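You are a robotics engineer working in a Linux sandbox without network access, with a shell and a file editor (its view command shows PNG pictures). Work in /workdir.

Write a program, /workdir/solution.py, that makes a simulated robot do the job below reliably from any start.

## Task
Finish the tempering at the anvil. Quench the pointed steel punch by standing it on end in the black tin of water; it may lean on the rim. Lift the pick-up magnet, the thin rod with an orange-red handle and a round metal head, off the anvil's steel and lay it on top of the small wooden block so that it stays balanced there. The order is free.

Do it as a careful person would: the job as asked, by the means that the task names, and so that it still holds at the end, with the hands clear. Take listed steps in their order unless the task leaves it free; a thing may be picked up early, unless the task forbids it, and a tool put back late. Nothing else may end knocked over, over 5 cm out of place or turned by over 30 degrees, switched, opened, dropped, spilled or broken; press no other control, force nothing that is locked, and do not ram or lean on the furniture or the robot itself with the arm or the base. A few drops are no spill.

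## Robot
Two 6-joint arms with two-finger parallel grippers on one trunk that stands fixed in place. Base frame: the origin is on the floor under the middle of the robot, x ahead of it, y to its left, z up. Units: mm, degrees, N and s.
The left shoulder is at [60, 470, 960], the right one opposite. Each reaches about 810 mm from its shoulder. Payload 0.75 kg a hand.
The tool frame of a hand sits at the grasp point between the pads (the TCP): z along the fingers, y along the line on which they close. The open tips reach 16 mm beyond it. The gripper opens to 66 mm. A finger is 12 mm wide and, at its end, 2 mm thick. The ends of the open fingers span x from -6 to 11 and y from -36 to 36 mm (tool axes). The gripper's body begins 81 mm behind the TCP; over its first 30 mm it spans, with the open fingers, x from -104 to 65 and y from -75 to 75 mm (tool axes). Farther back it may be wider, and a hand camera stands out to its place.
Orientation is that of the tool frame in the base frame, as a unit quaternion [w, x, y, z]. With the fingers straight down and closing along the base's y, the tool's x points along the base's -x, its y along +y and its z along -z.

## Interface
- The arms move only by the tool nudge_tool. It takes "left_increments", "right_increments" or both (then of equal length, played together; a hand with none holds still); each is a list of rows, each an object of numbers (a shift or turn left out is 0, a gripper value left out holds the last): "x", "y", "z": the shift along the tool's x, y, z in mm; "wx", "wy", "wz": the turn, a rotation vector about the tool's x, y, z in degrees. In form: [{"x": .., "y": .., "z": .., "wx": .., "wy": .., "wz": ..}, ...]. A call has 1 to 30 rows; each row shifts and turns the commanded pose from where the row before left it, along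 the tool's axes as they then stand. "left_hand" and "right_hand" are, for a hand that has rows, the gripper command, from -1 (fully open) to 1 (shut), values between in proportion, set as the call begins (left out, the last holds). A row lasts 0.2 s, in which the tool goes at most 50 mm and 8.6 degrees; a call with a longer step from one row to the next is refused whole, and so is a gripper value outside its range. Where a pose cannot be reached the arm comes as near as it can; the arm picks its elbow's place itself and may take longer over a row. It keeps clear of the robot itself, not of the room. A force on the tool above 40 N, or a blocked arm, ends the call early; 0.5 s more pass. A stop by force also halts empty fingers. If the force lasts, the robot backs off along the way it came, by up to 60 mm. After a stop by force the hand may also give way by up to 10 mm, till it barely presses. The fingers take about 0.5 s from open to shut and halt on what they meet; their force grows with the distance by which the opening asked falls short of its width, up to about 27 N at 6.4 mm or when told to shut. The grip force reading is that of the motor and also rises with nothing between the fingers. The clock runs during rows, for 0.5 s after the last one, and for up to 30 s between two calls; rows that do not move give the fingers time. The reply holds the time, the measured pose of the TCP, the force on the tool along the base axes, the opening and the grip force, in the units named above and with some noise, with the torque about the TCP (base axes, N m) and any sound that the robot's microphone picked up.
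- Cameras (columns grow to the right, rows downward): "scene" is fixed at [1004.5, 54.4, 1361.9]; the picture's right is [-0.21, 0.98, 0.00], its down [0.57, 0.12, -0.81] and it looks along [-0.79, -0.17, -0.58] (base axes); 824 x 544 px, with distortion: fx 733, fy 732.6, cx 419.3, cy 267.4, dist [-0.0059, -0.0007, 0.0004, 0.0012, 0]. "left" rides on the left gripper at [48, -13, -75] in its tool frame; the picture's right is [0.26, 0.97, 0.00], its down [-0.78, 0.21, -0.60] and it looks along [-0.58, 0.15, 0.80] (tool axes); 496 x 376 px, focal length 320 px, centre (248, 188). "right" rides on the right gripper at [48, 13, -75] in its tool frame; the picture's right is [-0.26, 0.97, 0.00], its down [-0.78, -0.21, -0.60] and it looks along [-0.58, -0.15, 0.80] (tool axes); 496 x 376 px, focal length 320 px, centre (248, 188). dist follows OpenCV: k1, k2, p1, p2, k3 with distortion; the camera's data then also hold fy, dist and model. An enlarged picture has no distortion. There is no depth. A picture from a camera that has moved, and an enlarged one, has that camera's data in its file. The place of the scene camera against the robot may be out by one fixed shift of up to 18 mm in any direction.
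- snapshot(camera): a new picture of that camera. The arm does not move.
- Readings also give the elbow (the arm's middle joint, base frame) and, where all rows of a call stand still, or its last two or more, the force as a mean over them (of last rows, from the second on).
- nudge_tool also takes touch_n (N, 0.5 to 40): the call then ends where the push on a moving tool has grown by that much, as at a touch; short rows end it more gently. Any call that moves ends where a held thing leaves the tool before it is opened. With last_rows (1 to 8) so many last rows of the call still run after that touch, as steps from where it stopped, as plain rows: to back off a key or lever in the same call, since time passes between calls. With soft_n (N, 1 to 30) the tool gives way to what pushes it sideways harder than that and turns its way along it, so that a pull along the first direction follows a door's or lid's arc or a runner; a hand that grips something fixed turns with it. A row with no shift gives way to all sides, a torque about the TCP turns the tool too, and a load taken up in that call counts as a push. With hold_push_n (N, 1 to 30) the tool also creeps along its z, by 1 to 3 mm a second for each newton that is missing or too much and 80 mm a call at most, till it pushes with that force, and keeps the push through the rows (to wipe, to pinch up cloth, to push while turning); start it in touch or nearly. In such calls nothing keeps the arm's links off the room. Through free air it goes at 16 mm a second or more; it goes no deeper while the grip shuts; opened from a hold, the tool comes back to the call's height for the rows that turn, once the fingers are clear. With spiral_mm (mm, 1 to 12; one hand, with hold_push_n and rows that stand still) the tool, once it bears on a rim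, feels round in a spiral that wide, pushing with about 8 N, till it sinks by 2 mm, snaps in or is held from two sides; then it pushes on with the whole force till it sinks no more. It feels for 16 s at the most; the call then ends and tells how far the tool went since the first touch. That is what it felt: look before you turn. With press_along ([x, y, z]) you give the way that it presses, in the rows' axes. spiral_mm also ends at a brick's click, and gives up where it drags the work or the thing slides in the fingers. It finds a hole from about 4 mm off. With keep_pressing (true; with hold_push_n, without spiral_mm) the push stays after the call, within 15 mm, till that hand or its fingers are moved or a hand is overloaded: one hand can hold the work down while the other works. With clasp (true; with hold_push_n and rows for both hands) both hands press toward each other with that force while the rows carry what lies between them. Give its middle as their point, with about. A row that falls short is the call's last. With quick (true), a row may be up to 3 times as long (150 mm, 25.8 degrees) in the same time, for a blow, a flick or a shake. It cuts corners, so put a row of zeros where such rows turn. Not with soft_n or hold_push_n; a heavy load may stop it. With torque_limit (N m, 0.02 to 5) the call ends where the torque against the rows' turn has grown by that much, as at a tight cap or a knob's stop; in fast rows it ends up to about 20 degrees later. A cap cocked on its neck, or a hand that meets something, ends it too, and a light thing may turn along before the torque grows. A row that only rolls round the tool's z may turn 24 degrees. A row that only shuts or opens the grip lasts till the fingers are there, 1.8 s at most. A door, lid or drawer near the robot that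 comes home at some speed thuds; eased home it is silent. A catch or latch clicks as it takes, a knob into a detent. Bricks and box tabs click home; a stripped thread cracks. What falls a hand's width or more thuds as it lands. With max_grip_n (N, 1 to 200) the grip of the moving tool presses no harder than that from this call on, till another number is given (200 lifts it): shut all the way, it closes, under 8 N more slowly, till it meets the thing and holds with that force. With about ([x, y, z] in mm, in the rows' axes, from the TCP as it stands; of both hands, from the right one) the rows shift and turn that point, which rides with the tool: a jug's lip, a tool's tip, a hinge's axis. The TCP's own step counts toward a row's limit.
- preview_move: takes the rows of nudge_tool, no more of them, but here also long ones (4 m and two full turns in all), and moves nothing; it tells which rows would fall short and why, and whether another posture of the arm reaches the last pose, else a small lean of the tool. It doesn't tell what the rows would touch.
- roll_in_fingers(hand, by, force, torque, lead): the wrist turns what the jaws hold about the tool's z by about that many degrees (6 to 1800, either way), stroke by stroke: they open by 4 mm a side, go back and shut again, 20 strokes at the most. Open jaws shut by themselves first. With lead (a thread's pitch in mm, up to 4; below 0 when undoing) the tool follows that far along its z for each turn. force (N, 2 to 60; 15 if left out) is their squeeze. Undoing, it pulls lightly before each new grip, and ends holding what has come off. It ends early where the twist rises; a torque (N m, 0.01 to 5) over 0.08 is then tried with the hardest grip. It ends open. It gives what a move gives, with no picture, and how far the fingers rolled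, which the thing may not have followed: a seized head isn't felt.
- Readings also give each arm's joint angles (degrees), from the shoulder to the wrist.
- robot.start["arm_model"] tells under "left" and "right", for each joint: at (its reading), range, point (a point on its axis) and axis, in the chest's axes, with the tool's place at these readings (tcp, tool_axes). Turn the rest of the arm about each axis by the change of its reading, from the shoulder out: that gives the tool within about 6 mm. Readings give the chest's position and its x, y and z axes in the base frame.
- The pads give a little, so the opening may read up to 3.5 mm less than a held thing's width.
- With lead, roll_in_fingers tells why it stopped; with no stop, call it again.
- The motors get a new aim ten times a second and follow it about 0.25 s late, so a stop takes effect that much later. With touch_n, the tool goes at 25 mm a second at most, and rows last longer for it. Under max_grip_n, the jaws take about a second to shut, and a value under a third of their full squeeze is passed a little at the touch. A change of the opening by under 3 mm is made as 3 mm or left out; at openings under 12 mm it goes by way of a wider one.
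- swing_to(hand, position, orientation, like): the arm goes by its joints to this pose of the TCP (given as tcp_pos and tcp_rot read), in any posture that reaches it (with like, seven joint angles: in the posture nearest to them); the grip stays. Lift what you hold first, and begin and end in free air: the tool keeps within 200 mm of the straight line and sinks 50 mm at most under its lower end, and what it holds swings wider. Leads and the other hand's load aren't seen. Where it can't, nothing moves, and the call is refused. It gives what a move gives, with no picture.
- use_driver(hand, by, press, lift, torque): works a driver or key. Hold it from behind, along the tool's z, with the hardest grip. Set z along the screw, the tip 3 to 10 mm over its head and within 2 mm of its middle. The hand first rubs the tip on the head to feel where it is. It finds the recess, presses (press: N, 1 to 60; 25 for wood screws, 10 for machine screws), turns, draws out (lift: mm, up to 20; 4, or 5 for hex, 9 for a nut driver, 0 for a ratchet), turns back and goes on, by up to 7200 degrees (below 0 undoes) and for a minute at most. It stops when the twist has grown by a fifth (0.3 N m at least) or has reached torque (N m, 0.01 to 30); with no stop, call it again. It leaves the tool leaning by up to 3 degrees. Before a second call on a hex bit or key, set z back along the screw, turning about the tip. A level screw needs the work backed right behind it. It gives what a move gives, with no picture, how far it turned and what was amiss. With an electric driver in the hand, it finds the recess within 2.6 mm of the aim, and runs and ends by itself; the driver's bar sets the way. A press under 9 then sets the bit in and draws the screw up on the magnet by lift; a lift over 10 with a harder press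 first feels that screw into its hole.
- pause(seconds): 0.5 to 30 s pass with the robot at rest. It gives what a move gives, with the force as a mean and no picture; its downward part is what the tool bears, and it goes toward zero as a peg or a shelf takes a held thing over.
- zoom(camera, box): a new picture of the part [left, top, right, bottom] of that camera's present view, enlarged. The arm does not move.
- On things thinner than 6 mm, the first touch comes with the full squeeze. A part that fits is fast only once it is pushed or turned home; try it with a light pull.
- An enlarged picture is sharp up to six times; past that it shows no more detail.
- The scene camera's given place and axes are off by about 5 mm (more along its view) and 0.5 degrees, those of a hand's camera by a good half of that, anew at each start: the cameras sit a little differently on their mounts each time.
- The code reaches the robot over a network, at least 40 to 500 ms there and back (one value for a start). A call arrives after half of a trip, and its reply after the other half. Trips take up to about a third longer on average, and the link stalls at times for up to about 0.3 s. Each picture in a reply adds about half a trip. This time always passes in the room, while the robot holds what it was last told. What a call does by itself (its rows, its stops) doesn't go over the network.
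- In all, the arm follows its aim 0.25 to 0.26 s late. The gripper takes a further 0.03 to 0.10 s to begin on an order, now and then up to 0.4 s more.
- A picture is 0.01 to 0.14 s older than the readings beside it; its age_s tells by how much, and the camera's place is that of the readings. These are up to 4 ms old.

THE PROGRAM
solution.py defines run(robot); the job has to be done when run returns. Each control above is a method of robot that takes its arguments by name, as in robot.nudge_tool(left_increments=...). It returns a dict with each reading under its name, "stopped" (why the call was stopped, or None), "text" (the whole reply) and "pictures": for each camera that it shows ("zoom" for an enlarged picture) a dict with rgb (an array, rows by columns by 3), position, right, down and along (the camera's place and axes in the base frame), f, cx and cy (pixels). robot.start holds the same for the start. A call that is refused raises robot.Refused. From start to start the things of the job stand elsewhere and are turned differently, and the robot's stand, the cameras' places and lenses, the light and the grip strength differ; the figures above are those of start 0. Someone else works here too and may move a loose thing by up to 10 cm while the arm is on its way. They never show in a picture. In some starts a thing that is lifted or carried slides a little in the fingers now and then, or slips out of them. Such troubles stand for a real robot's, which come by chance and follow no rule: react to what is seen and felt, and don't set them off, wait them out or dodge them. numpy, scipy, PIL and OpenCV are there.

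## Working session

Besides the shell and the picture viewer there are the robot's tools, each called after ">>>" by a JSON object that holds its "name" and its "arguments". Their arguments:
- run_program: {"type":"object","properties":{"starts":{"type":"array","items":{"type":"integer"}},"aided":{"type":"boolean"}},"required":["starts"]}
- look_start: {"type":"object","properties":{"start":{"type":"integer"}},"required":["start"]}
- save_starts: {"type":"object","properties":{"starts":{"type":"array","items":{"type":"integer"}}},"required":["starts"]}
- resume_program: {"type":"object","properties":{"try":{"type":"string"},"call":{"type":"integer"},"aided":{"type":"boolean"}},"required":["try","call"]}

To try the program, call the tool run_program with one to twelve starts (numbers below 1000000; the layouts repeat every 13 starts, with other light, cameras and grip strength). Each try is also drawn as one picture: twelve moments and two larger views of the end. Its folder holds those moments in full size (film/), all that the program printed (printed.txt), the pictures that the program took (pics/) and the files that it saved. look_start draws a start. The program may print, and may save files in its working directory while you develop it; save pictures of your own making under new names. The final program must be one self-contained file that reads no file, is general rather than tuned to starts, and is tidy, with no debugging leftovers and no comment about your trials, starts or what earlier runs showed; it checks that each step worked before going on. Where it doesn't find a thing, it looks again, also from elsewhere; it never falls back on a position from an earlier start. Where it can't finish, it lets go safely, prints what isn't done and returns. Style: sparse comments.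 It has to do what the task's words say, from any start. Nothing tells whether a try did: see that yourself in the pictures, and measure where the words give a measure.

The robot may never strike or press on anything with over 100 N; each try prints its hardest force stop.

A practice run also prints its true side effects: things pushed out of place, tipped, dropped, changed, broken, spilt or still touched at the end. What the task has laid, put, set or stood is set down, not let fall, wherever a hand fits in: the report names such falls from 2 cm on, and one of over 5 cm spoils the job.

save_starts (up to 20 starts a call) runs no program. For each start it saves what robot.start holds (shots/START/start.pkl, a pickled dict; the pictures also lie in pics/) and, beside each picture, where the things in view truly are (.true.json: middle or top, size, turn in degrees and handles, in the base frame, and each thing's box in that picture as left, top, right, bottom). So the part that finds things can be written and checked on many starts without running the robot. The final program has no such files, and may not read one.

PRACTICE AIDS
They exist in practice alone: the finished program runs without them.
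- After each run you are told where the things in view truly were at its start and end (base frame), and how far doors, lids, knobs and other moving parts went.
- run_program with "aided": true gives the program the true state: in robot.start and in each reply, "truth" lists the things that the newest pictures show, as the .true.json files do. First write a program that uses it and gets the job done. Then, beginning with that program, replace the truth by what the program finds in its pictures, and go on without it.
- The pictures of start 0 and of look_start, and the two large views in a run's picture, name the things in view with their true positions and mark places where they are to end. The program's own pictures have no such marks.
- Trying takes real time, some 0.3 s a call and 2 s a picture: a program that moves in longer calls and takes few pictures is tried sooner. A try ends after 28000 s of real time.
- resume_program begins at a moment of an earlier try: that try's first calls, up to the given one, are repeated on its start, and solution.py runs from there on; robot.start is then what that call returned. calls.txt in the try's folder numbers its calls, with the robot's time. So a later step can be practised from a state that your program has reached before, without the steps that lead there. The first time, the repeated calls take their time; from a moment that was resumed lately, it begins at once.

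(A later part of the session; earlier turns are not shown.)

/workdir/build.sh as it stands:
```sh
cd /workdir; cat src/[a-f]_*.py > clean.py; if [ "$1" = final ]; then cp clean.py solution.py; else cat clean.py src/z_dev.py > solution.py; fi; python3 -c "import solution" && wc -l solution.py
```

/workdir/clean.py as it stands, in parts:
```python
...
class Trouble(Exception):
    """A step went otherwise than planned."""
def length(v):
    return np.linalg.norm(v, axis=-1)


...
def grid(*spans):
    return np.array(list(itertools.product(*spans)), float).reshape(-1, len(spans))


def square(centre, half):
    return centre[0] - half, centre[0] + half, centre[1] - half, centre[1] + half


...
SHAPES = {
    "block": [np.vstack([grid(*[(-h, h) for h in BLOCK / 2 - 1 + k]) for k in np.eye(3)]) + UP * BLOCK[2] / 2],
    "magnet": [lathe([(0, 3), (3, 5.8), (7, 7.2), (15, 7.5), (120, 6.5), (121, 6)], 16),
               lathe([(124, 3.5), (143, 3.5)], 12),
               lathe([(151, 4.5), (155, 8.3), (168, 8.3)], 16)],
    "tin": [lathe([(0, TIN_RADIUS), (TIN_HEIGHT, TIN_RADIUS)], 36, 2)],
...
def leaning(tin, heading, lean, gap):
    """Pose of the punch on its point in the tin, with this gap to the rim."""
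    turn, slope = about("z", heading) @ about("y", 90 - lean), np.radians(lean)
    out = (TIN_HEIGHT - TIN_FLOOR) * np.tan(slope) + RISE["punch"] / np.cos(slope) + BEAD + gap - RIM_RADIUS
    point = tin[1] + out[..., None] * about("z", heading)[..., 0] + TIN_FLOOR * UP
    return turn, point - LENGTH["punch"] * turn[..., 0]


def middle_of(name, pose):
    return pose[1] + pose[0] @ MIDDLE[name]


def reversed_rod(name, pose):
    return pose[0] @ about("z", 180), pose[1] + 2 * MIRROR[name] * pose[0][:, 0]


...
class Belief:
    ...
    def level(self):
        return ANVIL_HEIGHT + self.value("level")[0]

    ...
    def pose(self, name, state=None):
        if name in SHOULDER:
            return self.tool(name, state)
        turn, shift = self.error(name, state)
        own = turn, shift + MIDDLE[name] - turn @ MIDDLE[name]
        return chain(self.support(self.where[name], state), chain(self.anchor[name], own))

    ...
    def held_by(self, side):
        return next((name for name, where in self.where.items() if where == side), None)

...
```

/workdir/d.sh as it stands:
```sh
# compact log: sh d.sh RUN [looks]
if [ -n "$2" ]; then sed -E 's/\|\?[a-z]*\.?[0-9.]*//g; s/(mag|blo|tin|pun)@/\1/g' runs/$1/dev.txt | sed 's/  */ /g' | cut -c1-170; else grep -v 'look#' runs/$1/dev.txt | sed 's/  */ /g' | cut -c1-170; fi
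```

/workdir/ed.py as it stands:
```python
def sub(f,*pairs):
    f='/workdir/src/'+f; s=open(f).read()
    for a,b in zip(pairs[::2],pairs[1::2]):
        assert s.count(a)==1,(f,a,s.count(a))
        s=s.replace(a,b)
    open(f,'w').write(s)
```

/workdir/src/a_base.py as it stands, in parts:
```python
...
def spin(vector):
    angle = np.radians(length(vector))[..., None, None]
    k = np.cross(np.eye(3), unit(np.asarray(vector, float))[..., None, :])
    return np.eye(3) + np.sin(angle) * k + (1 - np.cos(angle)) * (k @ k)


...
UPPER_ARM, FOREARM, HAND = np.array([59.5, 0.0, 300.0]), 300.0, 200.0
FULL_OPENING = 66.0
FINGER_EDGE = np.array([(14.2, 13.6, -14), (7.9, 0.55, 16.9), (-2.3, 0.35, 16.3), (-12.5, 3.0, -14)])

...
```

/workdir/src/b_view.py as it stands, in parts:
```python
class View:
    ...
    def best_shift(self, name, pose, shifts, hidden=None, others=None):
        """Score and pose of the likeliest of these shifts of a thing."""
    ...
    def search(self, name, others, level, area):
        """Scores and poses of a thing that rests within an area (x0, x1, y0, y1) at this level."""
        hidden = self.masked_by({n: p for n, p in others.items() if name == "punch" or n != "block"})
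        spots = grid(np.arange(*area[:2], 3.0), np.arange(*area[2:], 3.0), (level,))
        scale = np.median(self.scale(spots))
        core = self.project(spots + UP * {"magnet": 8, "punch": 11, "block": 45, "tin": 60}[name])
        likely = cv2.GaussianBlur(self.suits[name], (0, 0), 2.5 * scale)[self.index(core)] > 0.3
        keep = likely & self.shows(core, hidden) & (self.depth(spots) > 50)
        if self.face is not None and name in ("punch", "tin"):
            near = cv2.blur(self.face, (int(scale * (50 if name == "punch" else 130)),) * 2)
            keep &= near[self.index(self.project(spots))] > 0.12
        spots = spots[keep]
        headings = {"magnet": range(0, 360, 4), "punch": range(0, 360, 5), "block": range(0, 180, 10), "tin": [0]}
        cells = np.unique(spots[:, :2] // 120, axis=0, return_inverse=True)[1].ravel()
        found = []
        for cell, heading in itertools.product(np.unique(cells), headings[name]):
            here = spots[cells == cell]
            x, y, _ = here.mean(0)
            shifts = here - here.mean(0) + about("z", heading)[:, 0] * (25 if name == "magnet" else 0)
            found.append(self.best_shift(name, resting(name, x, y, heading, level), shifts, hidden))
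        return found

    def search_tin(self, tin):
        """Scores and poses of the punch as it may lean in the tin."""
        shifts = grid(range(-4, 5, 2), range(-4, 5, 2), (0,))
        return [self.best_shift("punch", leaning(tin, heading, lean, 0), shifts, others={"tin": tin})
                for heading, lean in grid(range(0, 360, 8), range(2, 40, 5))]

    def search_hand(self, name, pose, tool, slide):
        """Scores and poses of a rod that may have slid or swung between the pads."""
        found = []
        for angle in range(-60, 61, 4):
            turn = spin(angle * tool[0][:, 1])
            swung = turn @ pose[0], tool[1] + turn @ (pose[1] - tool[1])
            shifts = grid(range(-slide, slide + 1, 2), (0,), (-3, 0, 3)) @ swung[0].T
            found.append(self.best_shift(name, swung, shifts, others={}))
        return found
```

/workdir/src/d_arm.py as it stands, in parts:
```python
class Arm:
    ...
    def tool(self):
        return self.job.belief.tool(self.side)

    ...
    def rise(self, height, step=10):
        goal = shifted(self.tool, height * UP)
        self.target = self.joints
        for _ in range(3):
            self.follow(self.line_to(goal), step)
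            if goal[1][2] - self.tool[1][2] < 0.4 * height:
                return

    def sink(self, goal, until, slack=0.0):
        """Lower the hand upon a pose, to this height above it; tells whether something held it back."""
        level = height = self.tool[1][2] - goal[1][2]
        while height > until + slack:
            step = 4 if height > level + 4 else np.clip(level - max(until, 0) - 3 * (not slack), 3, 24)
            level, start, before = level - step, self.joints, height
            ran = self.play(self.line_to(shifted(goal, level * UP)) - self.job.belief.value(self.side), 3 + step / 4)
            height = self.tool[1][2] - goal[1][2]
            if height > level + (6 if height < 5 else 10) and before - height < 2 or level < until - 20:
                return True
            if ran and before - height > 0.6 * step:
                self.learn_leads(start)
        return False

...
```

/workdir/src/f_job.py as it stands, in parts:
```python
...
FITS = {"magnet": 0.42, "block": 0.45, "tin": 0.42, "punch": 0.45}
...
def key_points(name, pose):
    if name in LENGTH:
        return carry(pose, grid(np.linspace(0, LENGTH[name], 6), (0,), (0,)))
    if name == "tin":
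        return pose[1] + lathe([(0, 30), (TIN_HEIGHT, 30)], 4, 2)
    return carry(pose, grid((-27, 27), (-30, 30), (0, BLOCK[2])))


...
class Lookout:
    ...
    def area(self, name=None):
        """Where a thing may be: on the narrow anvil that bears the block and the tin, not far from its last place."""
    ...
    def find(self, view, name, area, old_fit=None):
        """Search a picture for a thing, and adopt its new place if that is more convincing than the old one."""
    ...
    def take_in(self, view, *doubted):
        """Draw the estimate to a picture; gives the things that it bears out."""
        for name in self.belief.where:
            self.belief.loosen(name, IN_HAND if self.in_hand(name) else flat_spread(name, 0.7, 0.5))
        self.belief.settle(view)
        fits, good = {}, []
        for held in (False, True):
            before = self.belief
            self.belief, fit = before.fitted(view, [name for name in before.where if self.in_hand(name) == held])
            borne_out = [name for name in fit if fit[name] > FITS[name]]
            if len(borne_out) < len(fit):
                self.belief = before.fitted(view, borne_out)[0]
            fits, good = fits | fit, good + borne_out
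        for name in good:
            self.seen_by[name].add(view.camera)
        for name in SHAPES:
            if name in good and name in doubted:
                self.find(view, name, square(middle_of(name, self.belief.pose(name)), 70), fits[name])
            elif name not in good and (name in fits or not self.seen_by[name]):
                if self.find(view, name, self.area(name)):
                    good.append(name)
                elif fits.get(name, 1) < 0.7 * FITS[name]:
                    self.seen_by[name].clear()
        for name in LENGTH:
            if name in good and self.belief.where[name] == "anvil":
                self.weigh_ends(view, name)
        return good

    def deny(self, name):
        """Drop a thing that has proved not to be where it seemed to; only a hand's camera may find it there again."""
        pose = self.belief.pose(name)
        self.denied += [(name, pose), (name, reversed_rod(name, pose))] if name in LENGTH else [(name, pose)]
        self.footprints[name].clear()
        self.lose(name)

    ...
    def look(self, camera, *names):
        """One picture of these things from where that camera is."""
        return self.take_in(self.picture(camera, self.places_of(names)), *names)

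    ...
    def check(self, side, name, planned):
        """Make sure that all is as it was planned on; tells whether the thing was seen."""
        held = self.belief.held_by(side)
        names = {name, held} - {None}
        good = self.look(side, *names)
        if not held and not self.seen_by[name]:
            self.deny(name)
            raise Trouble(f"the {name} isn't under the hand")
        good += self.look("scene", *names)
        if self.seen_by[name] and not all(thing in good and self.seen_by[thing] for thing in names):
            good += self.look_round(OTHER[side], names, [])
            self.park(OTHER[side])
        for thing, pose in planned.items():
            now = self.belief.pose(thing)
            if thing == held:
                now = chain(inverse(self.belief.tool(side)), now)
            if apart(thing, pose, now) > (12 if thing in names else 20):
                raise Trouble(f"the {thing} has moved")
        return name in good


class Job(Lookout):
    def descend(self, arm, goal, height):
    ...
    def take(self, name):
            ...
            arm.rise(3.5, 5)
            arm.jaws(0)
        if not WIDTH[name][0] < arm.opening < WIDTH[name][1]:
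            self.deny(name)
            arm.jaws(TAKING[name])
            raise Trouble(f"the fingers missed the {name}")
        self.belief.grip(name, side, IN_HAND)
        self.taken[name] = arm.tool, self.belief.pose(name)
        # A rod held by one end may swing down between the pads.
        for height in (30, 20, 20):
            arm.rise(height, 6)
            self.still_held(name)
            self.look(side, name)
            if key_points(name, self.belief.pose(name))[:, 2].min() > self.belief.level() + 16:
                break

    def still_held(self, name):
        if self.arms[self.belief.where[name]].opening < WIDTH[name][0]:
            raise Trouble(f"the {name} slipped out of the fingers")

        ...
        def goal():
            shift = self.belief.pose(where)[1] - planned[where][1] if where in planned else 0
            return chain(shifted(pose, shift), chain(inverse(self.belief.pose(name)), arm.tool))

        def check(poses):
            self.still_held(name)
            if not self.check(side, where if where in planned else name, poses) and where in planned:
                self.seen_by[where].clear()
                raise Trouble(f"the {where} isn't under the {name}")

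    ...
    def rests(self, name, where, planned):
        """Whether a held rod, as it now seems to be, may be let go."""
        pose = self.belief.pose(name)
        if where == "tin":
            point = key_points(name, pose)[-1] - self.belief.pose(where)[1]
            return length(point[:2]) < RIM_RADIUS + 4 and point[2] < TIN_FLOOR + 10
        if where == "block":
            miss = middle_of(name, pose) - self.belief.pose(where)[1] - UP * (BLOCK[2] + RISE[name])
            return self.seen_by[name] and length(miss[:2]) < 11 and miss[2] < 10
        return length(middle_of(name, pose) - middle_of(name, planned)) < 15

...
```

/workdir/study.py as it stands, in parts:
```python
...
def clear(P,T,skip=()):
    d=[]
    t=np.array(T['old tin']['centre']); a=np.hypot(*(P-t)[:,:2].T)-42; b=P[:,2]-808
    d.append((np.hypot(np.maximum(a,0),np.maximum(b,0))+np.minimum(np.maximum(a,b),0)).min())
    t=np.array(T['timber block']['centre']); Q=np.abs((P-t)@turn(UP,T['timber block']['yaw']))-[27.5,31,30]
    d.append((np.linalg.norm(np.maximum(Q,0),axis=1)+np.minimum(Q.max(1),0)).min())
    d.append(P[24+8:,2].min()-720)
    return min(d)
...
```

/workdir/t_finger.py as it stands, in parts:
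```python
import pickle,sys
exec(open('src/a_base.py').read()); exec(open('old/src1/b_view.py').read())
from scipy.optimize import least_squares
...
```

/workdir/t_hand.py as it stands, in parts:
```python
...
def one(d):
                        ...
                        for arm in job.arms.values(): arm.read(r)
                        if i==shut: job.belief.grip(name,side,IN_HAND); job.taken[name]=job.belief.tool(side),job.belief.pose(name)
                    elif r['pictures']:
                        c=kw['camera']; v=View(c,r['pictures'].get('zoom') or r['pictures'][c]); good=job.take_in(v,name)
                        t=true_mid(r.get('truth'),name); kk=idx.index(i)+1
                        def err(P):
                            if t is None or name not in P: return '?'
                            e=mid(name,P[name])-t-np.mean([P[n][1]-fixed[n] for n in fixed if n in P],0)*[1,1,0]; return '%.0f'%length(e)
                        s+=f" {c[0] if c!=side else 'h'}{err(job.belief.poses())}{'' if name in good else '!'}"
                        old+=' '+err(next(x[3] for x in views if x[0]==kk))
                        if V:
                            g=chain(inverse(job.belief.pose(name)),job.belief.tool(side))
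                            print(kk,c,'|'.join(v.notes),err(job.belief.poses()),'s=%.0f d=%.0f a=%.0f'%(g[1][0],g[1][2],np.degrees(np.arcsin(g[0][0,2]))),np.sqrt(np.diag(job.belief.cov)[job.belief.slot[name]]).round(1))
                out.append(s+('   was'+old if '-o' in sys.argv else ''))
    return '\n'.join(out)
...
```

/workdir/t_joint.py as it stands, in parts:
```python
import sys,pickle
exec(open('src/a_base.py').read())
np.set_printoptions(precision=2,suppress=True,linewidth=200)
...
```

View /workdir/v/ov.png

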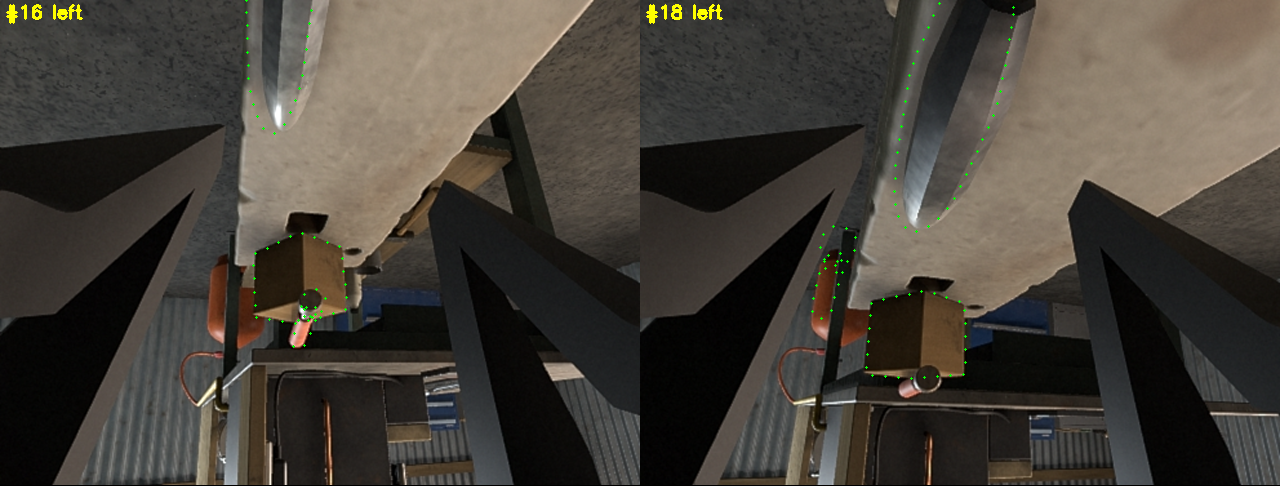

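```bash
cd /workdir && python3 - <<'E'
from ed import sub
sub('f_job.py', """        for name in SHAPES:
            if name in good and name in doubted:
                self.find(view, name, square(middle_of(name, self.belief.pose(name)), 70), fits[name])
            elif name not in good and (name in fits or not self.seen_by[name]):
                if self.find(view, name, self.area(name)):
                    good.append(name)
                elif fits.get(name, 1) < 0.7 * FITS[name]:
                    self.seen_by[name].clear()
""", """        for name in SHAPES:
            if fits.get(name, 1) < 0.7 * FITS[name]:
                self.seen_by[name].clear()
            if not self.seen_by[name]:
                found = self.find(view, name, self.area(name))
            elif name in fits and (name in doubted or name not in good):
                found = self.find(view, name, square(middle_of(name, self.belief.pose(name)), 70), fits[name])
            else:
                continue
            good += [name] * found
""")
sub('f_job.py', """        \"\"\"Make sure that all is as it was planned on; tells whether the thing was seen.\"\"\"
        held = self.belief.held_by(side)
        names = {name, held} - {None}
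        good = self.look(side, *names)
        if not held and not self.seen_by[name]:
            self.deny(name)
            raise Trouble(f"the {name} isn't under the hand")
        good += self.look("scene", *names)
        if self.seen_by[name] and not all(thing in good and self.seen_by[thing] for thing in names):
""", """        \"\"\"Make sure that all is as it was planned on; gives which of this thing and a held one were seen.\"\"\"
        held = self.belief.held_by(side)
        names = {name, held} - {None}
        good = self.look(side, *names)
        if not held and not self.seen_by[name]:
            self.deny(name)
            raise Trouble(f"the {name} isn't under the hand")
        good += self.look("scene", *names)
        if (held == name or self.seen_by[name]) and not all(thing in good and self.seen_by[thing] for thing in names):
""")
sub('f_job.py', """        return name in good


class Job""", """        return {thing for thing in names if thing in good and self.seen_by[thing]}


class Job""")
sub('f_job.py', """            self.still_held(name)
            if not self.check(side, where if where in planned else name, poses) and where in planned:
                self.seen_by[where].clear()
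                raise Trouble(f"the {where} isn't under the {name}")
""", """            self.still_held(name)
            seen = self.check(side, where if where in planned else name, poses)
            if where in planned and where not in seen:
                self.seen_by[where].clear()
                raise Trouble(f"the {where} isn't under the {name}")
            if name not in seen and (poses or where == "block"):
                raise Trouble(f"the {name} can't be made out in the hand")
""")
sub('f_job.py', """            return self.seen_by[name] and length(miss[:2]) < 11 and miss[2] < 10""", """            return length(miss[:2]) < 11 and miss[2] < 10""")
sub('f_job.py', """        # A rod held by one end may swing down between the pads.
        for height in (30, 20, 20):
            arm.rise(height, 6)
            self.still_held(name)
            self.look(side, name)
            if key_points(name, self.belief.pose(name))[:, 2].min() > self.belief.level() + 16:
                break
""", """        self.lift(name)

    def lift(self, name):
        \"\"\"Raise a rod till it is clear; the heavy punch, held by one end, may swing down between the pads.\"\"\"
        arm = self.arms[self.belief.where[name]]
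        may_swing = name == "punch" and length(middle_of(name, self.belief.pose(name)) - arm.tool[1]) > 18
        for count, height in enumerate((30, 25, 25, 20)):
            arm.rise(height, 6)
            self.still_held(name)
            self.look(arm.side, name)
            if count >= may_swing and key_points(name, self.belief.pose(name))[:, 2].min() > self.belief.level() + 16:
                break
""")
sub('b_view.py', "for angle in range(-60, 61, 4):", "for angle in range(-100, 101, 4):")
sub('b_view.py', """        return [self.best_shift("punch", leaning(tin, heading, lean, 0), shifts, others={"tin": tin})
                for heading, lean in grid(range(0, 360, 8), range(2, 40, 5))]
""", """        poses = [leaning(tin, heading, lean, 0) for heading, lean in grid(range(0, 360, 8), range(2, 40, 5))]
        poses += [reversed_rod("punch", pose) for pose in poses]
        return [self.best_shift("punch", pose, shifts, others={"tin": tin}) for pose in poses]
""")
sub('d_arm.py', """        level = height = self.tool[1][2] - goal[1][2]
        while height > until + slack:""", """        level = height = self.tool[1][2] - goal[1][2]
        held = self.opening
        while height > until + slack:""")
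sub('d_arm.py', """            height = self.tool[1][2] - goal[1][2]
            if height > level +""", """            height = self.tool[1][2] - goal[1][2]
            if self.opening < held - 4:
                raise Trouble(f"the {self.side} hand has lost what it held")
            if height > level +""")
E
sh build.sh; sed -i "s/{'' if name in good else '!'}/{'' if name in good else '!'}{'' if job.seen_by[name] else 'X'}/" t_hand.py; python3 t_hand.py -v 018_start128 | cut -c1-200; time python3 t_hand.py 018 017 > v/hand_new.txt; awk '{m=0; for(i=3;i<=NF;i++){ x=$i; gsub(/[^0-9]/,"",x); if(x+0>m)m=x+0}; if(m>=7 || /X/) print}' v/hand_new.txt | cut -c1-220; wc -l v/hand_new.txt
```

```text
1527 solution.py
9 right pun.64|mag.66|mag.67|mag.63|mag.56|mag.37|pun.64|pun.58 3 s=98 d=10 a=13 [1.  0.4 1.7 0.  1.6 0.3]
10 right blo.93|mag.81|mag.79|mag.72|mag.55|mag.29 3 s=97 d=10 a=14 [1.  0.5 1.8 0.  1.7 0.4]
11 scene blo.71| 3 s=97 d=10 a=14 [3.2 0.5 2.4 0.  3.  0.6]
12 right blo.92|mag.79|mag.80|mag.59|mag.63|mag.46 4 s=97 d=10 a=15 [1.  0.5 2.1 0.  2.2 0.4]
13 scene | 4 s=97 d=10 a=15 [3.2 0.6 2.6 0.  3.3 0.6]
20 right |pun.62|pun.45|pun.49|pun.67|pun.34 10 s=19 d=8 a=26 [1.2 0.4 1.5 0.  2.8 0.5]
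21 right |pun.33||pun.35|pun.27|pun.34|pun.33 21 s=19 d=8 a=26 [3.2 0.5 2.1 0.  3.8 0.7]
22 scene tin.59|pun.10||pun.30|pun.26|pun.37|pun.36 20 s=19 d=8 a=26 [4.4 0.6 2.6 0.  4.5 0.9]
23 left tin.59|pun.12||pun.27|pun.36|pun.23|pun.20 20 s=19 d=8 a=26 [5.3 0.6 3.  0.  5.2 1. ]
018_start128 mag: h3 h3 s3! h4 s4!
018_start128 pun: h10 h21! s20!X l20!X
017_start112 pun: h2 h4 s7 h6 s7 h7 s3
017_start125 pun: h1 h2 s1 h7 s7!
017_start127 mag: h3 h7 s4 h4 s5 h4 s4 h5 s5 h5 s5 h5 s6 h6 s6 h4 s4 h5 s5 h4 s4 h3 s4 h3 s4
017_start127 pun: h3 h8 s6! r11 h4 s4!
017_start131 pun: h1 h3 s3 h2 s7 h4 s1 h3 s2 h2 s2
018_start125 mag: h3 h4 s3 h8 s3
018_start127 pun: h4 h7 s7! r6 h6 s6! r6!
018_start128 pun: h10 h21! s20!X l20!X
018_start136 mag: h3! h7! s4 h5! s4
018_start137 pun: h7 h7 s4 h4 s4
018_start138 mag: h4 h10 s6 h4 s3
018_start139 mag: h3 h7 s5 h6 s4
63 v/hand_new.txt
real	2m21.183s
user	4m25.252s
sys	0m3.367s
```

```bash
cd /workdir && python3 - <<'E'
from ed import sub
sub('b_view.py', """        found = []
        for angle in range(-100, 101, 4):
            turn = spin(angle * tool[0][:, 1])
            swung = turn @ pose[0], tool[1] + turn @ (pose[1] - tool[1])
            shifts = grid(range(-slide, slide + 1, 2), (0,), (-3, 0, 3)) @ swung[0].T
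""", """        found, axis = [], pose[0][:, 0]
        pivot = pose[1] + axis * (axis @ (tool[1] + tool[0] @ PAD - pose[1]))
        for angle in range(-100, 101, 4):
            turn = spin(angle * tool[0][:, 1])
            swung = turn @ pose[0], pivot + turn @ (pose[1] - pivot)
            shifts = grid(range(-slide, slide + 1, 2), (0,), range(-6, 7, 2)) @ swung[0].T
""")
sub('a_base.py', """FULL_OPENING = 66.0
""", """FULL_OPENING, PAD = 66.0, np.array([2.5, 0.0, 7.0])
""")
E
sh build.sh; python3 t_hand.py -v 018_start128 | cut -c1-200 | tail -7;  time python3 t_hand.py 018 017 014_start20 014_start105 015_start105 > v/hand_new.txt; awk '{m=0; for(i=3;i<=NF;i++){ x=$i; gsub(/[^0-9]/,"",x); if(x+0>m)m=x+0}; if(m>=7 || /X/) print}' v/hand_new.txt | cut -c1-220; wc -l v/hand_new.txt
```

```text
1528 solution.py
13 scene | 4 s=97 d=10 a=15 [3.2 0.6 2.6 0.  3.3 0.6]
20 right |pun.62|pun.48|pun.48|pun.72|pun.41 5 s=18 d=7 a=33 [1.  0.3 1.2 0.  2.1 0.4]
21 right |pun.31||pun.39|pun.33|pun.36|pun.20 17 s=18 d=7 a=33 [3.2 0.4 1.9 0.  3.2 0.6]
22 scene tin.59|pun.16||pun.68|pun.29|pun.27|pun.31 4 s=13 d=-7 a=75 [2.5 0.3 1.3 0.  0.8 0.5]
23 left tin.59|pun.78|pun.76|pun.21|pun.35|pun.48 1 s=17 d=-8 a=78 [2.9 0.4 1.7 0.  1.  0.7]
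018_start128 mag: h3 h3 s3! h4 s4!
018_start128 pun: h5 h17!X s4 l1
014_start20 pun: h5 h5 h4 h5 s5 h8 s8 h6 s6!
017_start112 pun: h2 h4 s7 h6 s7 h7 s3
017_start127 mag: h3 h7 s4 h4 s5 h4 s4 h5 s5 h5 s5 h5 s6 h6 s6 h4 s4 h5 s5 h4 s4 h3 s4 h3 s4
017_start127 pun: h2 h8 s7! r5 h1 s1!
017_start131 pun: h1 h3 s3 h2 s9 h3 s1 h3 s2 h2 s2
018_start127 pun: h4 h7 s7! r6 h6 s6! r6!
018_start128 pun: h5 h17!X s4 l1
018_start136 mag: h3! h7! s4 h5! s4
018_start137 pun: h1 h4 s3 h7 s3
018_start138 mag: h4 h10 s6 h4 s3
018_start139 mag: h3 h7 s5 h6 s4
71 v/hand_new.txt
real	2m53.619s
user	5m23.182s
sys	0m3.367s
```

>>> {"name": "run_program", "arguments": {"starts": [128,140,141,142,143,144,145,146,147,148,149,150], "aided": true}}

```text
start 128: the program ran to its end; ended at 241 s after 123 calls; force stops 0; side effects: none; picture: runs/019_start128/film.png
truly, at the start (base frame, mm): stout centre punch middle [445.0, -70.0, 731.0], turned 90.0 degrees; old tin middle [495.0, 59.0, 764.0], turned -98.0 degrees; pick-up magnet middle [498.0, -60.0, 728.0], turned 6.0 degrees; timber block middle [492.0, -300.0, 750.0], turned 50.0 degrees; magnet handle middle [505.0, -117.0, 728.0], slid to 85.0 (shut 0.0, open 85.0)
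truly, at the end (base frame, mm): stout centre punch middle [513.0, 68.0, 780.0], turned -151.0 degrees; old tin middle [495.0, 60.0, 764.0], turned -98.0 degrees; pick-up magnet middle [504.0, -279.0, 788.0], turned -21.0 degrees; timber block middle [492.0, -300.0, 750.0], turned 50.0 degrees; magnet handle middle [483.0, -333.0, 788.0], slid to 85.0 (shut 0.0, open 85.0)
truly, parts that move: magnet handle slides from 0 (shut) to 85 (open) mm: 85 at the start, 85 to 85 on the way, 85 at the end; magnet inner tube slides from 0 (shut) to 74 (open) mm: 74 at the start, 74 to 74 on the way, 74 at the end
the right arm can't reach that far
The magnet is in its place.
The punch is in its place.

start 140: the program ran to its end; ended at 245 s after 116 calls; force stops 0; side effects: none; picture: runs/019_start140/film.png
truly, at the start (base frame, mm): stout centre punch middle [445.0, 30.0, 731.0], turned 90.0 degrees; old tin middle [482.0, 184.0, 764.0], turned 134.0 degrees; pick-up magnet middle [498.0, 39.0, 728.0], turned 6.0 degrees; timber block middle [534.0, -172.0, 750.0], turned -13.0 degrees; gas forge plug middle [512.0, -455.0, 930.0], turned 90.0 degrees; magnet handle middle [505.0, -17.0, 728.0], slid to 85.0 (shut 0.0, open 85.0); gas forge cord middle [615.0, -481.0, 820.0]
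truly, at the end (base frame, mm): stout centre punch middle [466.0, 172.0, 780.0], turned 32.0 degrees; old tin middle [482.0, 184.0, 764.0], turned 134.0 degrees; pick-up magnet middle [538.0, -148.0, 788.0], turned -10.0 degrees; timber block middle [534.0, -172.0, 750.0], turned -13.0 degrees; gas forge plug middle [512.0, -455.0, 930.0], turned 90.0 degrees; gas forge cord middle [615.0, -481.0, 820.0]; magnet handle middle [528.0, -205.0, 788.0], slid to 85.0 (shut 0.0, open 85.0); magnet inner tube middle [533.0, -176.0, 788.0], slid to 74.0 (shut 0.0, open 74.0)
truly, parts that move: magnet handle slides from 0 (shut) to 85 (open) mm: 85 at the start, 85 to 85 on the way, 85 at the end; magnet inner tube slides from 0 (shut) to 74 (open) mm: 74 at the start, 74 to 74 on the way, 74 at the end
The magnet is in its place.
The punch is in its place.

start 141: the program ran to its end; ended at 289 s after 123 calls; force stops 0; side effects: none; picture: runs/019_start141/film.png
truly, at the start (base frame, mm): stout centre punch middle [445.0, -70.0, 731.0], turned 90.0 degrees; old tin middle [495.0, 59.0, 764.0], turned -98.0 degrees; pick-up magnet middle [498.0, -61.0, 728.0], turned 6.0 degrees; timber block middle [492.0, -300.0, 750.0], turned 50.0 degrees; gas forge plug middle [512.0, -555.0, 930.0], turned 90.0 degrees; magnet handle middle [505.0, -117.0, 728.0], slid to 85.0 (shut 0.0, open 85.0); magnet inner tube middle [502.0, -89.0, 728.0], slid to 74.0 (shut 0.0, open 74.0)
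truly, at the end (base frame, mm): stout centre punch middle [510.0, 42.0, 781.0], turned 124.0 degrees; old tin middle [495.0, 59.0, 764.0], turned -98.0 degrees; pick-up magnet middle [504.0, -275.0, 788.0], turned -20.0 degrees; timber block middle [492.0, -300.0, 750.0], turned 50.0 degrees; gas forge plug middle [512.0, -555.0, 930.0], turned 90.0 degrees; magnet handle middle [484.0, -329.0, 788.0], slid to 85.0 (shut 0.0, open 85.0); magnet inner tube middle [494.0, -302.0, 788.0], slid to 74.0 (shut 0.0, open 74.0); gas forge cord middle [615.0, -581.0, 820.0]
truly, parts that move: magnet handle slides from 0 (shut) to 85 (open) mm: 85 at the start, 85 to 85 on the way, 85 at the end; magnet inner tube slides from 0 (shut) to 74 (open) mm: 74 at the start, 74 to 74 on the way, 74 at the end
the punch has moved
The magnet is in its place.
The punch is in its place.

start 142: the program ran to its end; ended at 251 s after 117 calls; force stops 0; side effects: none; picture: runs/019_start142/film.png
truly, at the start (base frame, mm): stout centre punch middle [445.0, 30.0, 731.0], turned 90.0 degrees; old tin middle [450.0, 176.0, 764.0], turned 35.0 degrees; pick-up magnet middle [498.0, 39.0, 728.0], turned 6.0 degrees; timber block middle [533.0, -125.0, 750.0], turned 164.0 degrees; magnet handle middle [505.0, -17.0, 728.0], slid to 85.0 (shut 0.0, open 85.0); gas forge plug middle [512.0, -455.0, 930.0], turned 90.0 degrees; magnet inner tube middle [502.0, 11.0, 728.0], slid to 74.0 (shut 0.0, open 74.0)
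truly, at the end (base frame, mm): stout centre punch middle [430.0, 173.0, 780.0], turned 13.0 degrees; old tin middle [450.0, 176.0, 764.0], turned 35.0 degrees; pick-up magnet middle [544.0, -102.0, 788.0], turned -30.0 degrees; timber block middle [533.0, -125.0, 750.0], turned 164.0 degrees; gas forge plug middle [512.0, -455.0, 930.0], turned 90.0 degrees; gas forge cord middle [615.0, -481.0, 820.0]; magnet handle middle [516.0, -152.0, 788.0], slid to 85.0 (shut 0.0, open 85.0)
truly, parts that move: magnet handle slides from 0 (shut) to 85 (open) mm: 85 at the start, 85 to 85 on the way, 85 at the end; magnet inner tube slides from 0 (shut) to 74 (open) mm: 74 at the start, 74 to 74 on the way, 74 at the end
The magnet is in its place.
The punch is in its place.

start 143: the program ran to its end; ended at 260 s after 125 calls; force stops 0; side effects: none; picture: runs/019_start143/film.png
truly, at the start (base frame, mm): stout centre punch middle [445.0, -20.0, 731.0], turned 90.0 degrees; old tin middle [478.0, 128.0, 764.0], turned -156.0 degrees; pick-up magnet middle [498.0, -11.0, 728.0], turned 6.0 degrees; timber block middle [514.0, -268.0, 750.0], turned 133.0 degrees; magnet handle middle [505.0, -67.0, 728.0], slid to 85.0 (shut 0.0, open 85.0); gas forge plug middle [512.0, -505.0, 930.0], turned 90.0 degrees
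truly, at the end (base frame, mm): stout centre punch middle [480.0, 129.0, 769.0], turned 47.0 degrees; old tin middle [478.0, 128.0, 764.0], turned -156.0 degrees; pick-up magnet middle [510.0, -245.0, 788.0], turned 10.0 degrees; timber block middle [514.0, -268.0, 750.0], turned 133.0 degrees; gas forge plug middle [512.0, -505.0, 930.0], turned 90.0 degrees; magnet handle middle [520.0, -301.0, 788.0], slid to 85.0 (shut 0.0, open 85.0)
truly, parts that move: magnet handle slides from 0 (shut) to 85 (open) mm: 85 at the start, 85 to 85 on the way, 85 at the end; magnet inner tube slides from 0 (shut) to 74 (open) mm: 74 at the start, 74 to 74 on the way, 74 at the end
The magnet is in its place.
The punch is in its place.

start 144: the program ran to its end; ended at 264 s after 123 calls; force stops 0; side effects: none; picture: runs/019_start144/film.png
truly, at the start (base frame, mm): stout centre punch middle [445.0, -20.0, 731.0], turned 90.0 degrees; old tin middle [441.0, 118.0, 764.0], turned -84.0 degrees; pick-up magnet middle [498.0, -11.0, 728.0], turned 6.0 degrees; timber block middle [505.0, -264.0, 750.0], turned 171.0 degrees; magnet handle middle [505.0, -67.0, 728.0], slid to 85.0 (shut 0.0, open 85.0)
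truly, at the end (base frame, mm): stout centre punch middle [446.0, 113.0, 769.0], turned 27.0 degrees; old tin middle [441.0, 116.0, 764.0], turned -83.0 degrees; pick-up magnet middle [504.0, -242.0, 788.0], turned 9.0 degrees; timber block middle [505.0, -264.0, 750.0], turned 171.0 degrees; magnet handle middle [513.0, -298.0, 788.0], slid to 85.0 (shut 0.0, open 85.0)
truly, parts that move: magnet handle slides from 0 (shut) to 85 (open) mm: 85 at the start, 85 to 85 on the way, 85 at the end; magnet inner tube slides from 0 (shut) to 74 (open) mm: 74 at the start, 74 to 74 on the way, 74 at the end
The magnet is in its place.
The punch is in its place.

start 145: the program ran to its end; ended at 329 s after 164 calls; force stops 0; side effects: none; picture: runs/019_start145/film.png
truly, at the start (base frame, mm): stout centre punch middle [432.0, -26.0, 731.0], turned -81.0 degrees; old tin middle [461.0, 133.0, 764.0], turned -47.0 degrees; pick-up magnet middle [498.0, -11.0, 728.0], turned 6.0 degrees; timber block middle [494.0, -261.0, 750.0], turned -31.0 degrees; magnet handle middle [505.0, -67.0, 728.0], slid to 85.0 (shut 0.0, open 85.0)
truly, at the end (base frame, mm): stout centre punch middle [477.0, 148.0, 780.0], turned -135.0 degrees; old tin middle [464.0, 133.0, 764.0], turned -48.0 degrees; pick-up magnet middle [481.0, -241.0, 788.0], turned 41.0 degrees; timber block middle [494.0, -261.0, 750.0], turned -31.0 degrees; magnet handle middle [518.0, -285.0, 788.0], slid to 85.0 (shut 0.0, open 85.0)
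truly, parts that move: magnet handle slides from 0 (shut) to 85 (open) mm: 85 at the start, 85 to 85 on the way, 85 at the end; magnet inner tube slides from 0 (shut) to 74 (open) mm: 74 at the start, 74 to 74 on the way, 74 at the end
the punch isn't under the hand
the punch has moved
The magnet is in its place.
The punch is in its place.

start 146: the program ran to its end; ended at 250 s after 122 calls; force stops 0; side effects: none; picture: runs/019_start146/film.png
truly, at the start (base frame, mm): stout centre punch middle [495.0, -70.0, 731.0], turned 90.0 degrees; old tin middle [539.0, 94.0, 764.0], turned -160.0 degrees; pick-up magnet middle [548.0, -61.0, 728.0], turned 6.0 degrees; timber block middle [506.0, -184.0, 750.0], turned 63.0 degrees; magnet inner tube middle [552.0, -89.0, 728.0], slid to 74.0 (shut 0.0, open 74.0); magnet handle middle [555.0, -117.0, 728.0], slid to 85.0 (shut 0.0, open 85.0)
truly, at the end (base frame, mm): stout centre punch middle [543.0, 90.0, 769.0], turned 114.0 degrees; old tin middle [542.0, 88.0, 764.0], turned -159.0 degrees; pick-up magnet middle [486.0, -176.0, 788.0], turned 70.0 degrees; timber block middle [506.0, -184.0, 750.0], turned 63.0 degrees; magnet inner tube middle [513.0, -186.0, 788.0], slid to 74.0 (shut 0.0, open 74.0); magnet handle middle [540.0, -195.0, 788.0], slid to 85.0 (shut 0.0, open 85.0)
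truly, parts that move: magnet inner tube slides from 0 (shut) to 74 (open) mm: 74 at the start, 74 to 74 on the way, 74 at the end; magnet handle slides from 0 (shut) to 85 (open) mm: 85 at the start, 85 to 85 on the way, 85 at the end
The magnet is in its place.
The punch is in its place.

start 147: the program ran to its end; ended at 263 s after 120 calls; force stops 0; side effects: none; picture: runs/019_start147/film.png
truly, at the start (base frame, mm): stout centre punch middle [492.0, -43.0, 731.0], turned 106.0 degrees; old tin middle [507.0, 152.0, 764.0], turned -170.0 degrees; pick-up magnet middle [548.0, -11.0, 728.0], turned 6.0 degrees; timber block middle [532.0, -168.0, 750.0], turned 110.0 degrees; magnet handle middle [555.0, -67.0, 728.0], slid to 85.0 (shut 0.0, open 85.0); gas forge plug middle [562.0, -505.0, 930.0], turned 90.0 degrees
truly, at the end (base frame, mm): stout centre punch middle [495.0, 135.0, 780.0], turned 48.0 degrees; old tin middle [506.0, 151.0, 764.0], turned -171.0 degrees; pick-up magnet middle [547.0, -149.0, 788.0], turned -40.0 degrees; timber block middle [532.0, -168.0, 750.0], turned 110.0 degrees; gas forge plug middle [562.0, -505.0, 930.0], turned 90.0 degrees; magnet handle middle [510.0, -194.0, 788.0], slid to 85.0 (shut 0.0, open 85.0); gas forge cord middle [665.0, -531.0, 820.0]
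truly, parts that move: magnet handle slides from 0 (shut) to 85 (open) mm: 85 at the start, 85 to 85 on the way, 85 at the end; magnet inner tube slides from 0 (shut) to 74 (open) mm: 74 at the start, 74 to 74 on the way, 74 at the end
The magnet is in its place.
The punch is in its place.

start 148: the program ran to its end; ended at 256 s after 121 calls; force stops 0; side effects: none; picture: runs/019_start148/film.png
truly, at the start (base frame, mm): stout centre punch middle [445.0, 30.0, 731.0], turned 90.0 degrees; old tin middle [478.0, 177.0, 764.0], turned -66.0 degrees; pick-up magnet middle [498.0, 39.0, 728.0], turned 6.0 degrees; timber block middle [482.0, -110.0, 750.0], turned -131.0 degrees; magnet inner tube middle [502.0, 11.0, 728.0], slid to 74.0 (shut 0.0, open 74.0); magnet handle middle [505.0, -17.0, 728.0], slid to 85.0 (shut 0.0, open 85.0)
truly, at the end (base frame, mm): stout centre punch middle [463.0, 166.0, 779.0], turned 31.0 degrees; old tin middle [477.0, 176.0, 764.0], turned -66.0 degrees; pick-up magnet middle [496.0, -89.0, 788.0], turned -30.0 degrees; timber block middle [482.0, -110.0, 750.0], turned -131.0 degrees; magnet handle middle [467.0, -138.0, 788.0], slid to 85.0 (shut 0.0, open 85.0)
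truly, parts that move: magnet inner tube slides from 0 (shut) to 74 (open) mm: 74 at the start, 74 to 74 on the way, 74 at the end; magnet handle slides from 0 (shut) to 85 (open) mm: 85 at the start, 85 to 85 on the way, 85 at the end
The magnet is in its place.
The punch is in its place.

start 149: the program ran to its end; ended at 255 s after 122 calls; force stops 0; side effects: none; picture: runs/019_start149/film.png
truly, at the start (base frame, mm): stout centre punch middle [445.0, 30.0, 731.0], turned 90.0 degrees; old tin middle [475.0, 160.0, 764.0], turned -69.0 degrees; pick-up magnet middle [498.0, 40.0, 728.0], turned 6.0 degrees; timber block middle [485.0, -120.0, 750.0], turned 90.0 degrees; magnet handle middle [505.0, -17.0, 728.0], slid to 85.0 (shut 0.0, open 85.0); magnet inner tube middle [502.0, 11.0, 728.0], slid to 74.0 (shut 0.0, open 74.0); gas forge plug middle [512.0, -455.0, 930.0], turned 90.0 degrees
truly, at the end (base frame, mm): stout centre punch middle [463.0, 140.0, 781.0], turned 54.0 degrees; old tin middle [475.0, 160.0, 764.0], turned -69.0 degrees; pick-up magnet middle [503.0, -102.0, 788.0], turned -39.0 degrees; timber block middle [485.0, -120.0, 750.0], turned 90.0 degrees; gas forge cord middle [615.0, -480.0, 820.0]; magnet handle middle [466.0, -146.0, 788.0], slid to 85.0 (shut 0.0, open 85.0)
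truly, parts that move: magnet handle slides from 0 (shut) to 85 (open) mm: 85 at the start, 85 to 85 on the way, 85 at the end; magnet inner tube slides from 0 (shut) to 74 (open) mm: 74 at the start, 74 to 74 on the way, 74 at the end
The magnet is in its place.
The punch is in its place.

start 150: the program ran to its end; ended at 412 s after 182 calls; force stops 0; side effects: none; picture: runs/019_start150/film.png
truly, at the start (base frame, mm): stout centre punch middle [495.0, 69.0, 731.0], turned 101.0 degrees; old tin middle [500.0, 205.0, 764.0], turned 169.0 degrees; pick-up magnet middle [548.0, 40.0, 728.0], turned 6.0 degrees; timber block middle [513.0, -110.0, 750.0], turned 146.0 degrees; magnet handle middle [555.0, -17.0, 728.0], slid to 85.0 (shut 0.0, open 85.0)
truly, at the end (base frame, mm): stout centre punch middle [502.0, 203.0, 769.0], turned 36.0 degrees; old tin middle [500.0, 204.0, 764.0], turned 170.0 degrees; pick-up magnet middle [499.0, -95.0, 788.0], turned 51.0 degrees; timber block middle [513.0, -110.0, 750.0], turned 146.0 degrees; gas forge plug middle [562.0, -455.0, 930.0], turned 90.0 degrees
truly, parts that move: magnet handle slides from 0 (shut) to 85 (open) mm: 85 at the start, 85 to 85 on the way, 85 at the end; magnet inner tube slides from 0 (shut) to 74 (open) mm: 74 at the start, 74 to 74 on the way, 74 at the end
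the left arm was stopped
The magnet is in its place.
The punch is in its place.
```

```bash
cd /workdir && cat t_rel.py; python3 t_rel.py 016 017 018 019
```

```text
import sys,pickle,glob
exec(open('clean.py').read())
np.set_printoptions(precision=0,suppress=True,linewidth=200)
def lean(t):
    h=t['foot_top_z'][1]-t['foot_top_z'][0]; a=np.arange(0,60.); return a[np.argmin(abs(116*np.cos(np.radians(a))+22*1.2*np.sin(np.radians(a))-h)+1e3*(a<12))]
for d in sorted(sum([glob.glob(f'runs/{p}*') for p in sys.argv[1:]],[])):
    log=pickle.load(open(d+'/log.pkl','rb')); views=pickle.load(open(d+'/views.pkl','rb'))
    kk=next((i for i,v in enumerate(views) if v[4]['where'].get('punch')=='tin'),None)
    if kk is None: continue
    P=views[kk-1][3]; k=views[kk-1][0]; tip=carry(P['punch'],np.array([[116.,0,0]]))[0]-P['tin'][1]; ax=P['punch'][0][:,0]; h=unit(ax*[1,1,0])
    out=f"{d[5:]:13} lean {np.degrees(np.arccos(-ax[2])):.0f} tip along {tip@h:.0f} side {np.cross(h,tip)[2]:.0f} z {tip[2]:.0f} |"
    idx=[i for i,(_,_,r) in enumerate(log) if r['pictures']][k-1]
    for n,kw,r in log[idx-6:idx+5]:
        T={t['name']:t for t in r.get('truth') or []}
        if n=='nudge_tool' and 'stout centre punch' in T and 'old tin' in T:
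            c=np.array(T['stout centre punch']['centre'])-T['old tin']['centre']; out+=f" ({c@h:.0f},{np.cross(h,c)[2]:.0f},{c[2]+764:.0f})"+'o'*('left_hand' in kw or 'right_hand' in kw)
    print(out)
016_start116  lean 6 tip along -11 side 1 z 3 | (-13,1,783) (-13,1,782) (-14,1,781) (-15,0,781) (-15,0,781) (-20,3,780)o (-20,3,780)
016_start120  lean 11 tip along -2 side -0 z 1 | (-12,1,783) (-12,1,781) (-12,1,781) (-12,1,781) (-13,0,781) (-19,1,779)o (-19,1,779)
016_start121  lean 11 tip along -6 side -0 z 1 | (-17,1,782) (-17,1,781) (-17,2,780) (-18,1,780) (-19,2,780) (-19,1,780)o (-19,1,780)
016_start122  lean 10 tip along -5 side 0 z 5 | (-13,0,781) (-13,1,781) (-12,1,781) (-13,0,781) (-14,1,782) (-19,-1,780)o (-19,-1,780)
016_start123  lean 11 tip along -6 side -5 z 3 | (-16,-4,782) (-15,-5,781) (-15,-5,781) (-16,-6,781) (-16,-6,781) (-20,-4,780)o (-20,-4,780)
016_start124  lean 12 tip along -3 side -4 z 3 | (-11,-2,781) (-12,-2,780) (-13,-3,780) (-13,-5,780) (-13,-5,780) (-18,-4,779)o (-18,-4,779)
017_start103  lean 11 tip along -1 side -0 z 4 | (-10,-1,784) (-11,-1,781) (-11,-1,781) (-12,-2,781) (-12,-2,781) (-18,-4,779)o (-18,-4,779)
017_start112  lean 5 tip along -9 side -5 z 1 | (-13,-5,783) (-13,-5,782) (-13,-5,782) (-14,-6,782) (-15,-6,782) (-20,-6,781)o (-20,-6,781)
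017_start113  lean 18 tip along 16 side 3 z 4 | (-4,0,780) (-4,0,779) (-4,1,779) (-3,2,779) (-3,2,779) (2,-2,769)o (2,-2,769)
017_start125  lean 1 tip along 11 side 19 z 2 | (9,14,797) (9,14,781) (9,15,781) (8,16,780) (8,16,781) (1,-3,769) (1,-3,769) (1,-3,769)
017_start126  lean 6 tip along -17 side 1 z 5 | (-20,1,784) (-21,-0,782) (-21,-0,782) (-22,-0,781) (-22,-0,782) (-23,0,781)o (-23,0,781)
017_start127  lean 12 tip along -6 side -5 z 4 | (-21,-3,781) (-21,-3,781) (-21,-4,781) (-21,-5,781) (-19,-6,781) (-21,-5,781)o (-21,-5,781)
017_start128  lean 11 tip along -2 side 1 z 4 | (-13,0,783) (-13,0,781) (-13,0,781) (-13,1,780) (-13,1,781) (-19,2,779)o (-19,2,779)
017_start129  lean 10 tip along 1 side -2 z 7 | (-12,3,781) (-12,2,781) (-11,1,781) (-11,1,781) (-10,-2,783) (1,1,769)o (1,1,769)
017_start130  lean 12 tip along -2 side 2 z 2 | (-9,1,781) (-11,1,780) (-12,1,780) (-13,2,780) (-13,2,780) (-17,1,778)o (-17,1,778)
017_start131  lean 12 tip along -5 side -1 z 4 | (-15,1,781) (-15,1,781) (-15,1,781) (-16,1,781) (-16,-1,781) (-21,-0,780)o (-21,-0,780)
018_start125  lean 11 tip along -4 side -3 z 4 | (-15,-3,783) (-16,-3,781) (-16,-3,781) (-16,-3,781) (-15,-4,781) (-19,-5,780)o (-19,-5,780)
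018_start127  lean 12 tip along -4 side -3 z -1 | (-18,-5,781) (-18,-5,781) (-19,-6,781) (-18,-6,781) (-19,-6,781) (-21,-6,781)o (-21,-6,781)Traceback (most recent call last):
  File "/workdir/t_rel.py", line 10, in <module>
    P=views[kk-1][3]; k=views[kk-1][0]; tip=carry(P['punch'],np.array([[116.,0,0]]))[0]-P['tin'][1]; ax=P['punch'][0][:,0]; h=unit(ax*[1,1,0])
                                                  ~^^^^^^^^^
KeyError: 'punch'
```

```bash
cd /workdir && sed -i "s/    if kk is None: continue/    if kk is None or 'punch' not in views[kk-1][3]: continue/" t_rel.py; python3 t_rel.py 018_start13 018_start129 019 | sed -E 's/\| (\([^)]*\) ){2}/| /'; for s in 143 144 146 150; do sh d.sh 019_start$s | grep -A3 'place punch tin' | tail -4; done
```

```text
018_start129  lean 5 tip along -16 side 2 z 3 | (-20,3,782) (-20,2,782) (-20,2,782) (-24,-0,781)o (-24,-0,781)
018_start132  lean 5 tip along -12 side -0 z 2 | (-16,1,782) (-16,-0,782) (-16,-0,782) (-23,1,781)o (-23,1,781)
018_start133  lean 11 tip along -8 side -2 z 3 | (-18,-3,781) (-19,-2,781) (-20,-3,781) (-21,-3,780)o (-21,-1,780)
018_start134  lean 12 tip along -5 side -1 z 6 | (-14,-1,781) (-15,-1,781) (-15,-1,782) (-19,0,779)o (-19,0,779)
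018_start135  lean 12 tip along -4 side -3 z 4 | (-15,-4,781) (-14,-4,781) (-14,-4,781) (-20,-2,780)o (-20,-2,779)
018_start136  lean 12 tip along 1 side -7 z 4 | (-10,-6,781) (-10,-7,781) (-11,-8,781) (-18,-7,779)o (-17,-7,779)
018_start137  lean 5 tip along -12 side -4 z 3 | (-18,-4,782) (-18,-5,782) (-18,-5,782) (-23,-5,781)o (-23,-5,781)
018_start138  lean 11 tip along 0 side -1 z 5 | (-11,-2,781) (-11,-2,781) (-11,-3,782) (-17,-1,779)o (-17,-1,779)
018_start139  lean 8 tip along -10 side 2 z 4 | (-16,0,782) (-17,1,781) (-17,1,781) (-22,3,781)o (-22,3,781)
019_start128  lean 12 tip along -4 side -1 z 2 | (-17,2,781) (-18,1,781) (-16,-0,781) (-20,-1,780)o (-20,-1,780)
019_start140  lean 12 tip along -5 side -1 z 5 | (-17,0,781) (-17,0,781) (-16,-0,782) (-20,-1,780)o (-20,-1,780)
019_start141  lean 7 tip along -8 side -1 z 2 | (-15,-2,782) (-17,-3,782) (-17,-3,782) (-23,-2,781)o (-23,-2,781)
019_start142  lean 11 tip along -7 side 1 z 4 | (-15,2,781) (-15,2,781) (-15,1,781) (-20,1,780)o (-20,1,780)
019_start143  lean 11 tip along -3 side 2 z 3 | (-11,2,781) (-12,2,781) (-12,2,781) (2,-1,769)o (2,-1,769)
019_start144  lean 11 tip along -5 side -5 z 0 | (-16,-5,781) (-16,-6,780) (-17,-7,781) (1,-5,769)o (2,-5,769)
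019_start145  lean 11 tip along -6 side -0 z 4 | (-17,1,781) (-18,2,781) (-17,1,781) (-20,-0,780)o (-20,-0,780)
019_start146  lean 12 tip along -0 side -1 z 4 | (-12,-0,781) (-12,-0,780) (-12,-2,780) (1,-2,769)o (1,-2,769)
019_start147  lean 13 tip along -4 side -2 z 6 | (-14,-2,781) (-14,-2,781)o (-14,-2,781) (-19,-2,780)o (-19,-2,780)
019_start148  lean 11 tip along -2 side -1 z 4 | (-11,-1,781) (-11,-2,781) (-11,-2,781) (-17,-0,779)o (-17,-0,779)
019_start149  lean 8 tip along -9 side 1 z 2 | (-14,-5,782) (-14,-5,782)o (-15,-6,783) (-22,-7,781)o (-22,-7,781)
019_start150  lean 11 tip along -3 side -2 z 1 | (-11,-3,781) (-12,-4,780) (-13,-4,781) (1,-2,769)o (1,-2,769)
 196 place punch tin [467. 120. 784.] h=50 lean 12
 212 sink 18 False at [ 0.3 -0.4 18.4] rot 0.2 Fmax 17
 216 sink -8 True at [-1.8 -3. 3.5] rot 0.9 Fmax 11
 255 calls 126 cpu 80
 202 place punch tin [442. 111. 785.] h=40 lean 12
 219 sink 18 False at [-1.6 0.6 17.5] rot 0.5 Fmax 13
 226 sink -8 True at [ 1.9 -4.5 -0.7] rot 0.7 Fmax 22
 260 calls 124 cpu 73
 188 place punch tin [543. 86. 784.] h=110 lean 12
 206 sink 18 False at [-1.7 -0.6 18. ] rot 0.4 Fmax 14
 212 sink -8 True at [ 0.6 -1.9 -1.6] rot 0.8 Fmax 22
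 245 calls 123 cpu 82
 334 place punch tin [500. 193. 785.] h=40 lean 12
 354 sink 18 False at [-0.2 0.3 17.4] rot 0.4 Fmax 28
 360 sink -8 True at [ 0.7 -2.9 -1. ] rot 0.7 Fmax 17
 405 calls 183 cpu 124
```

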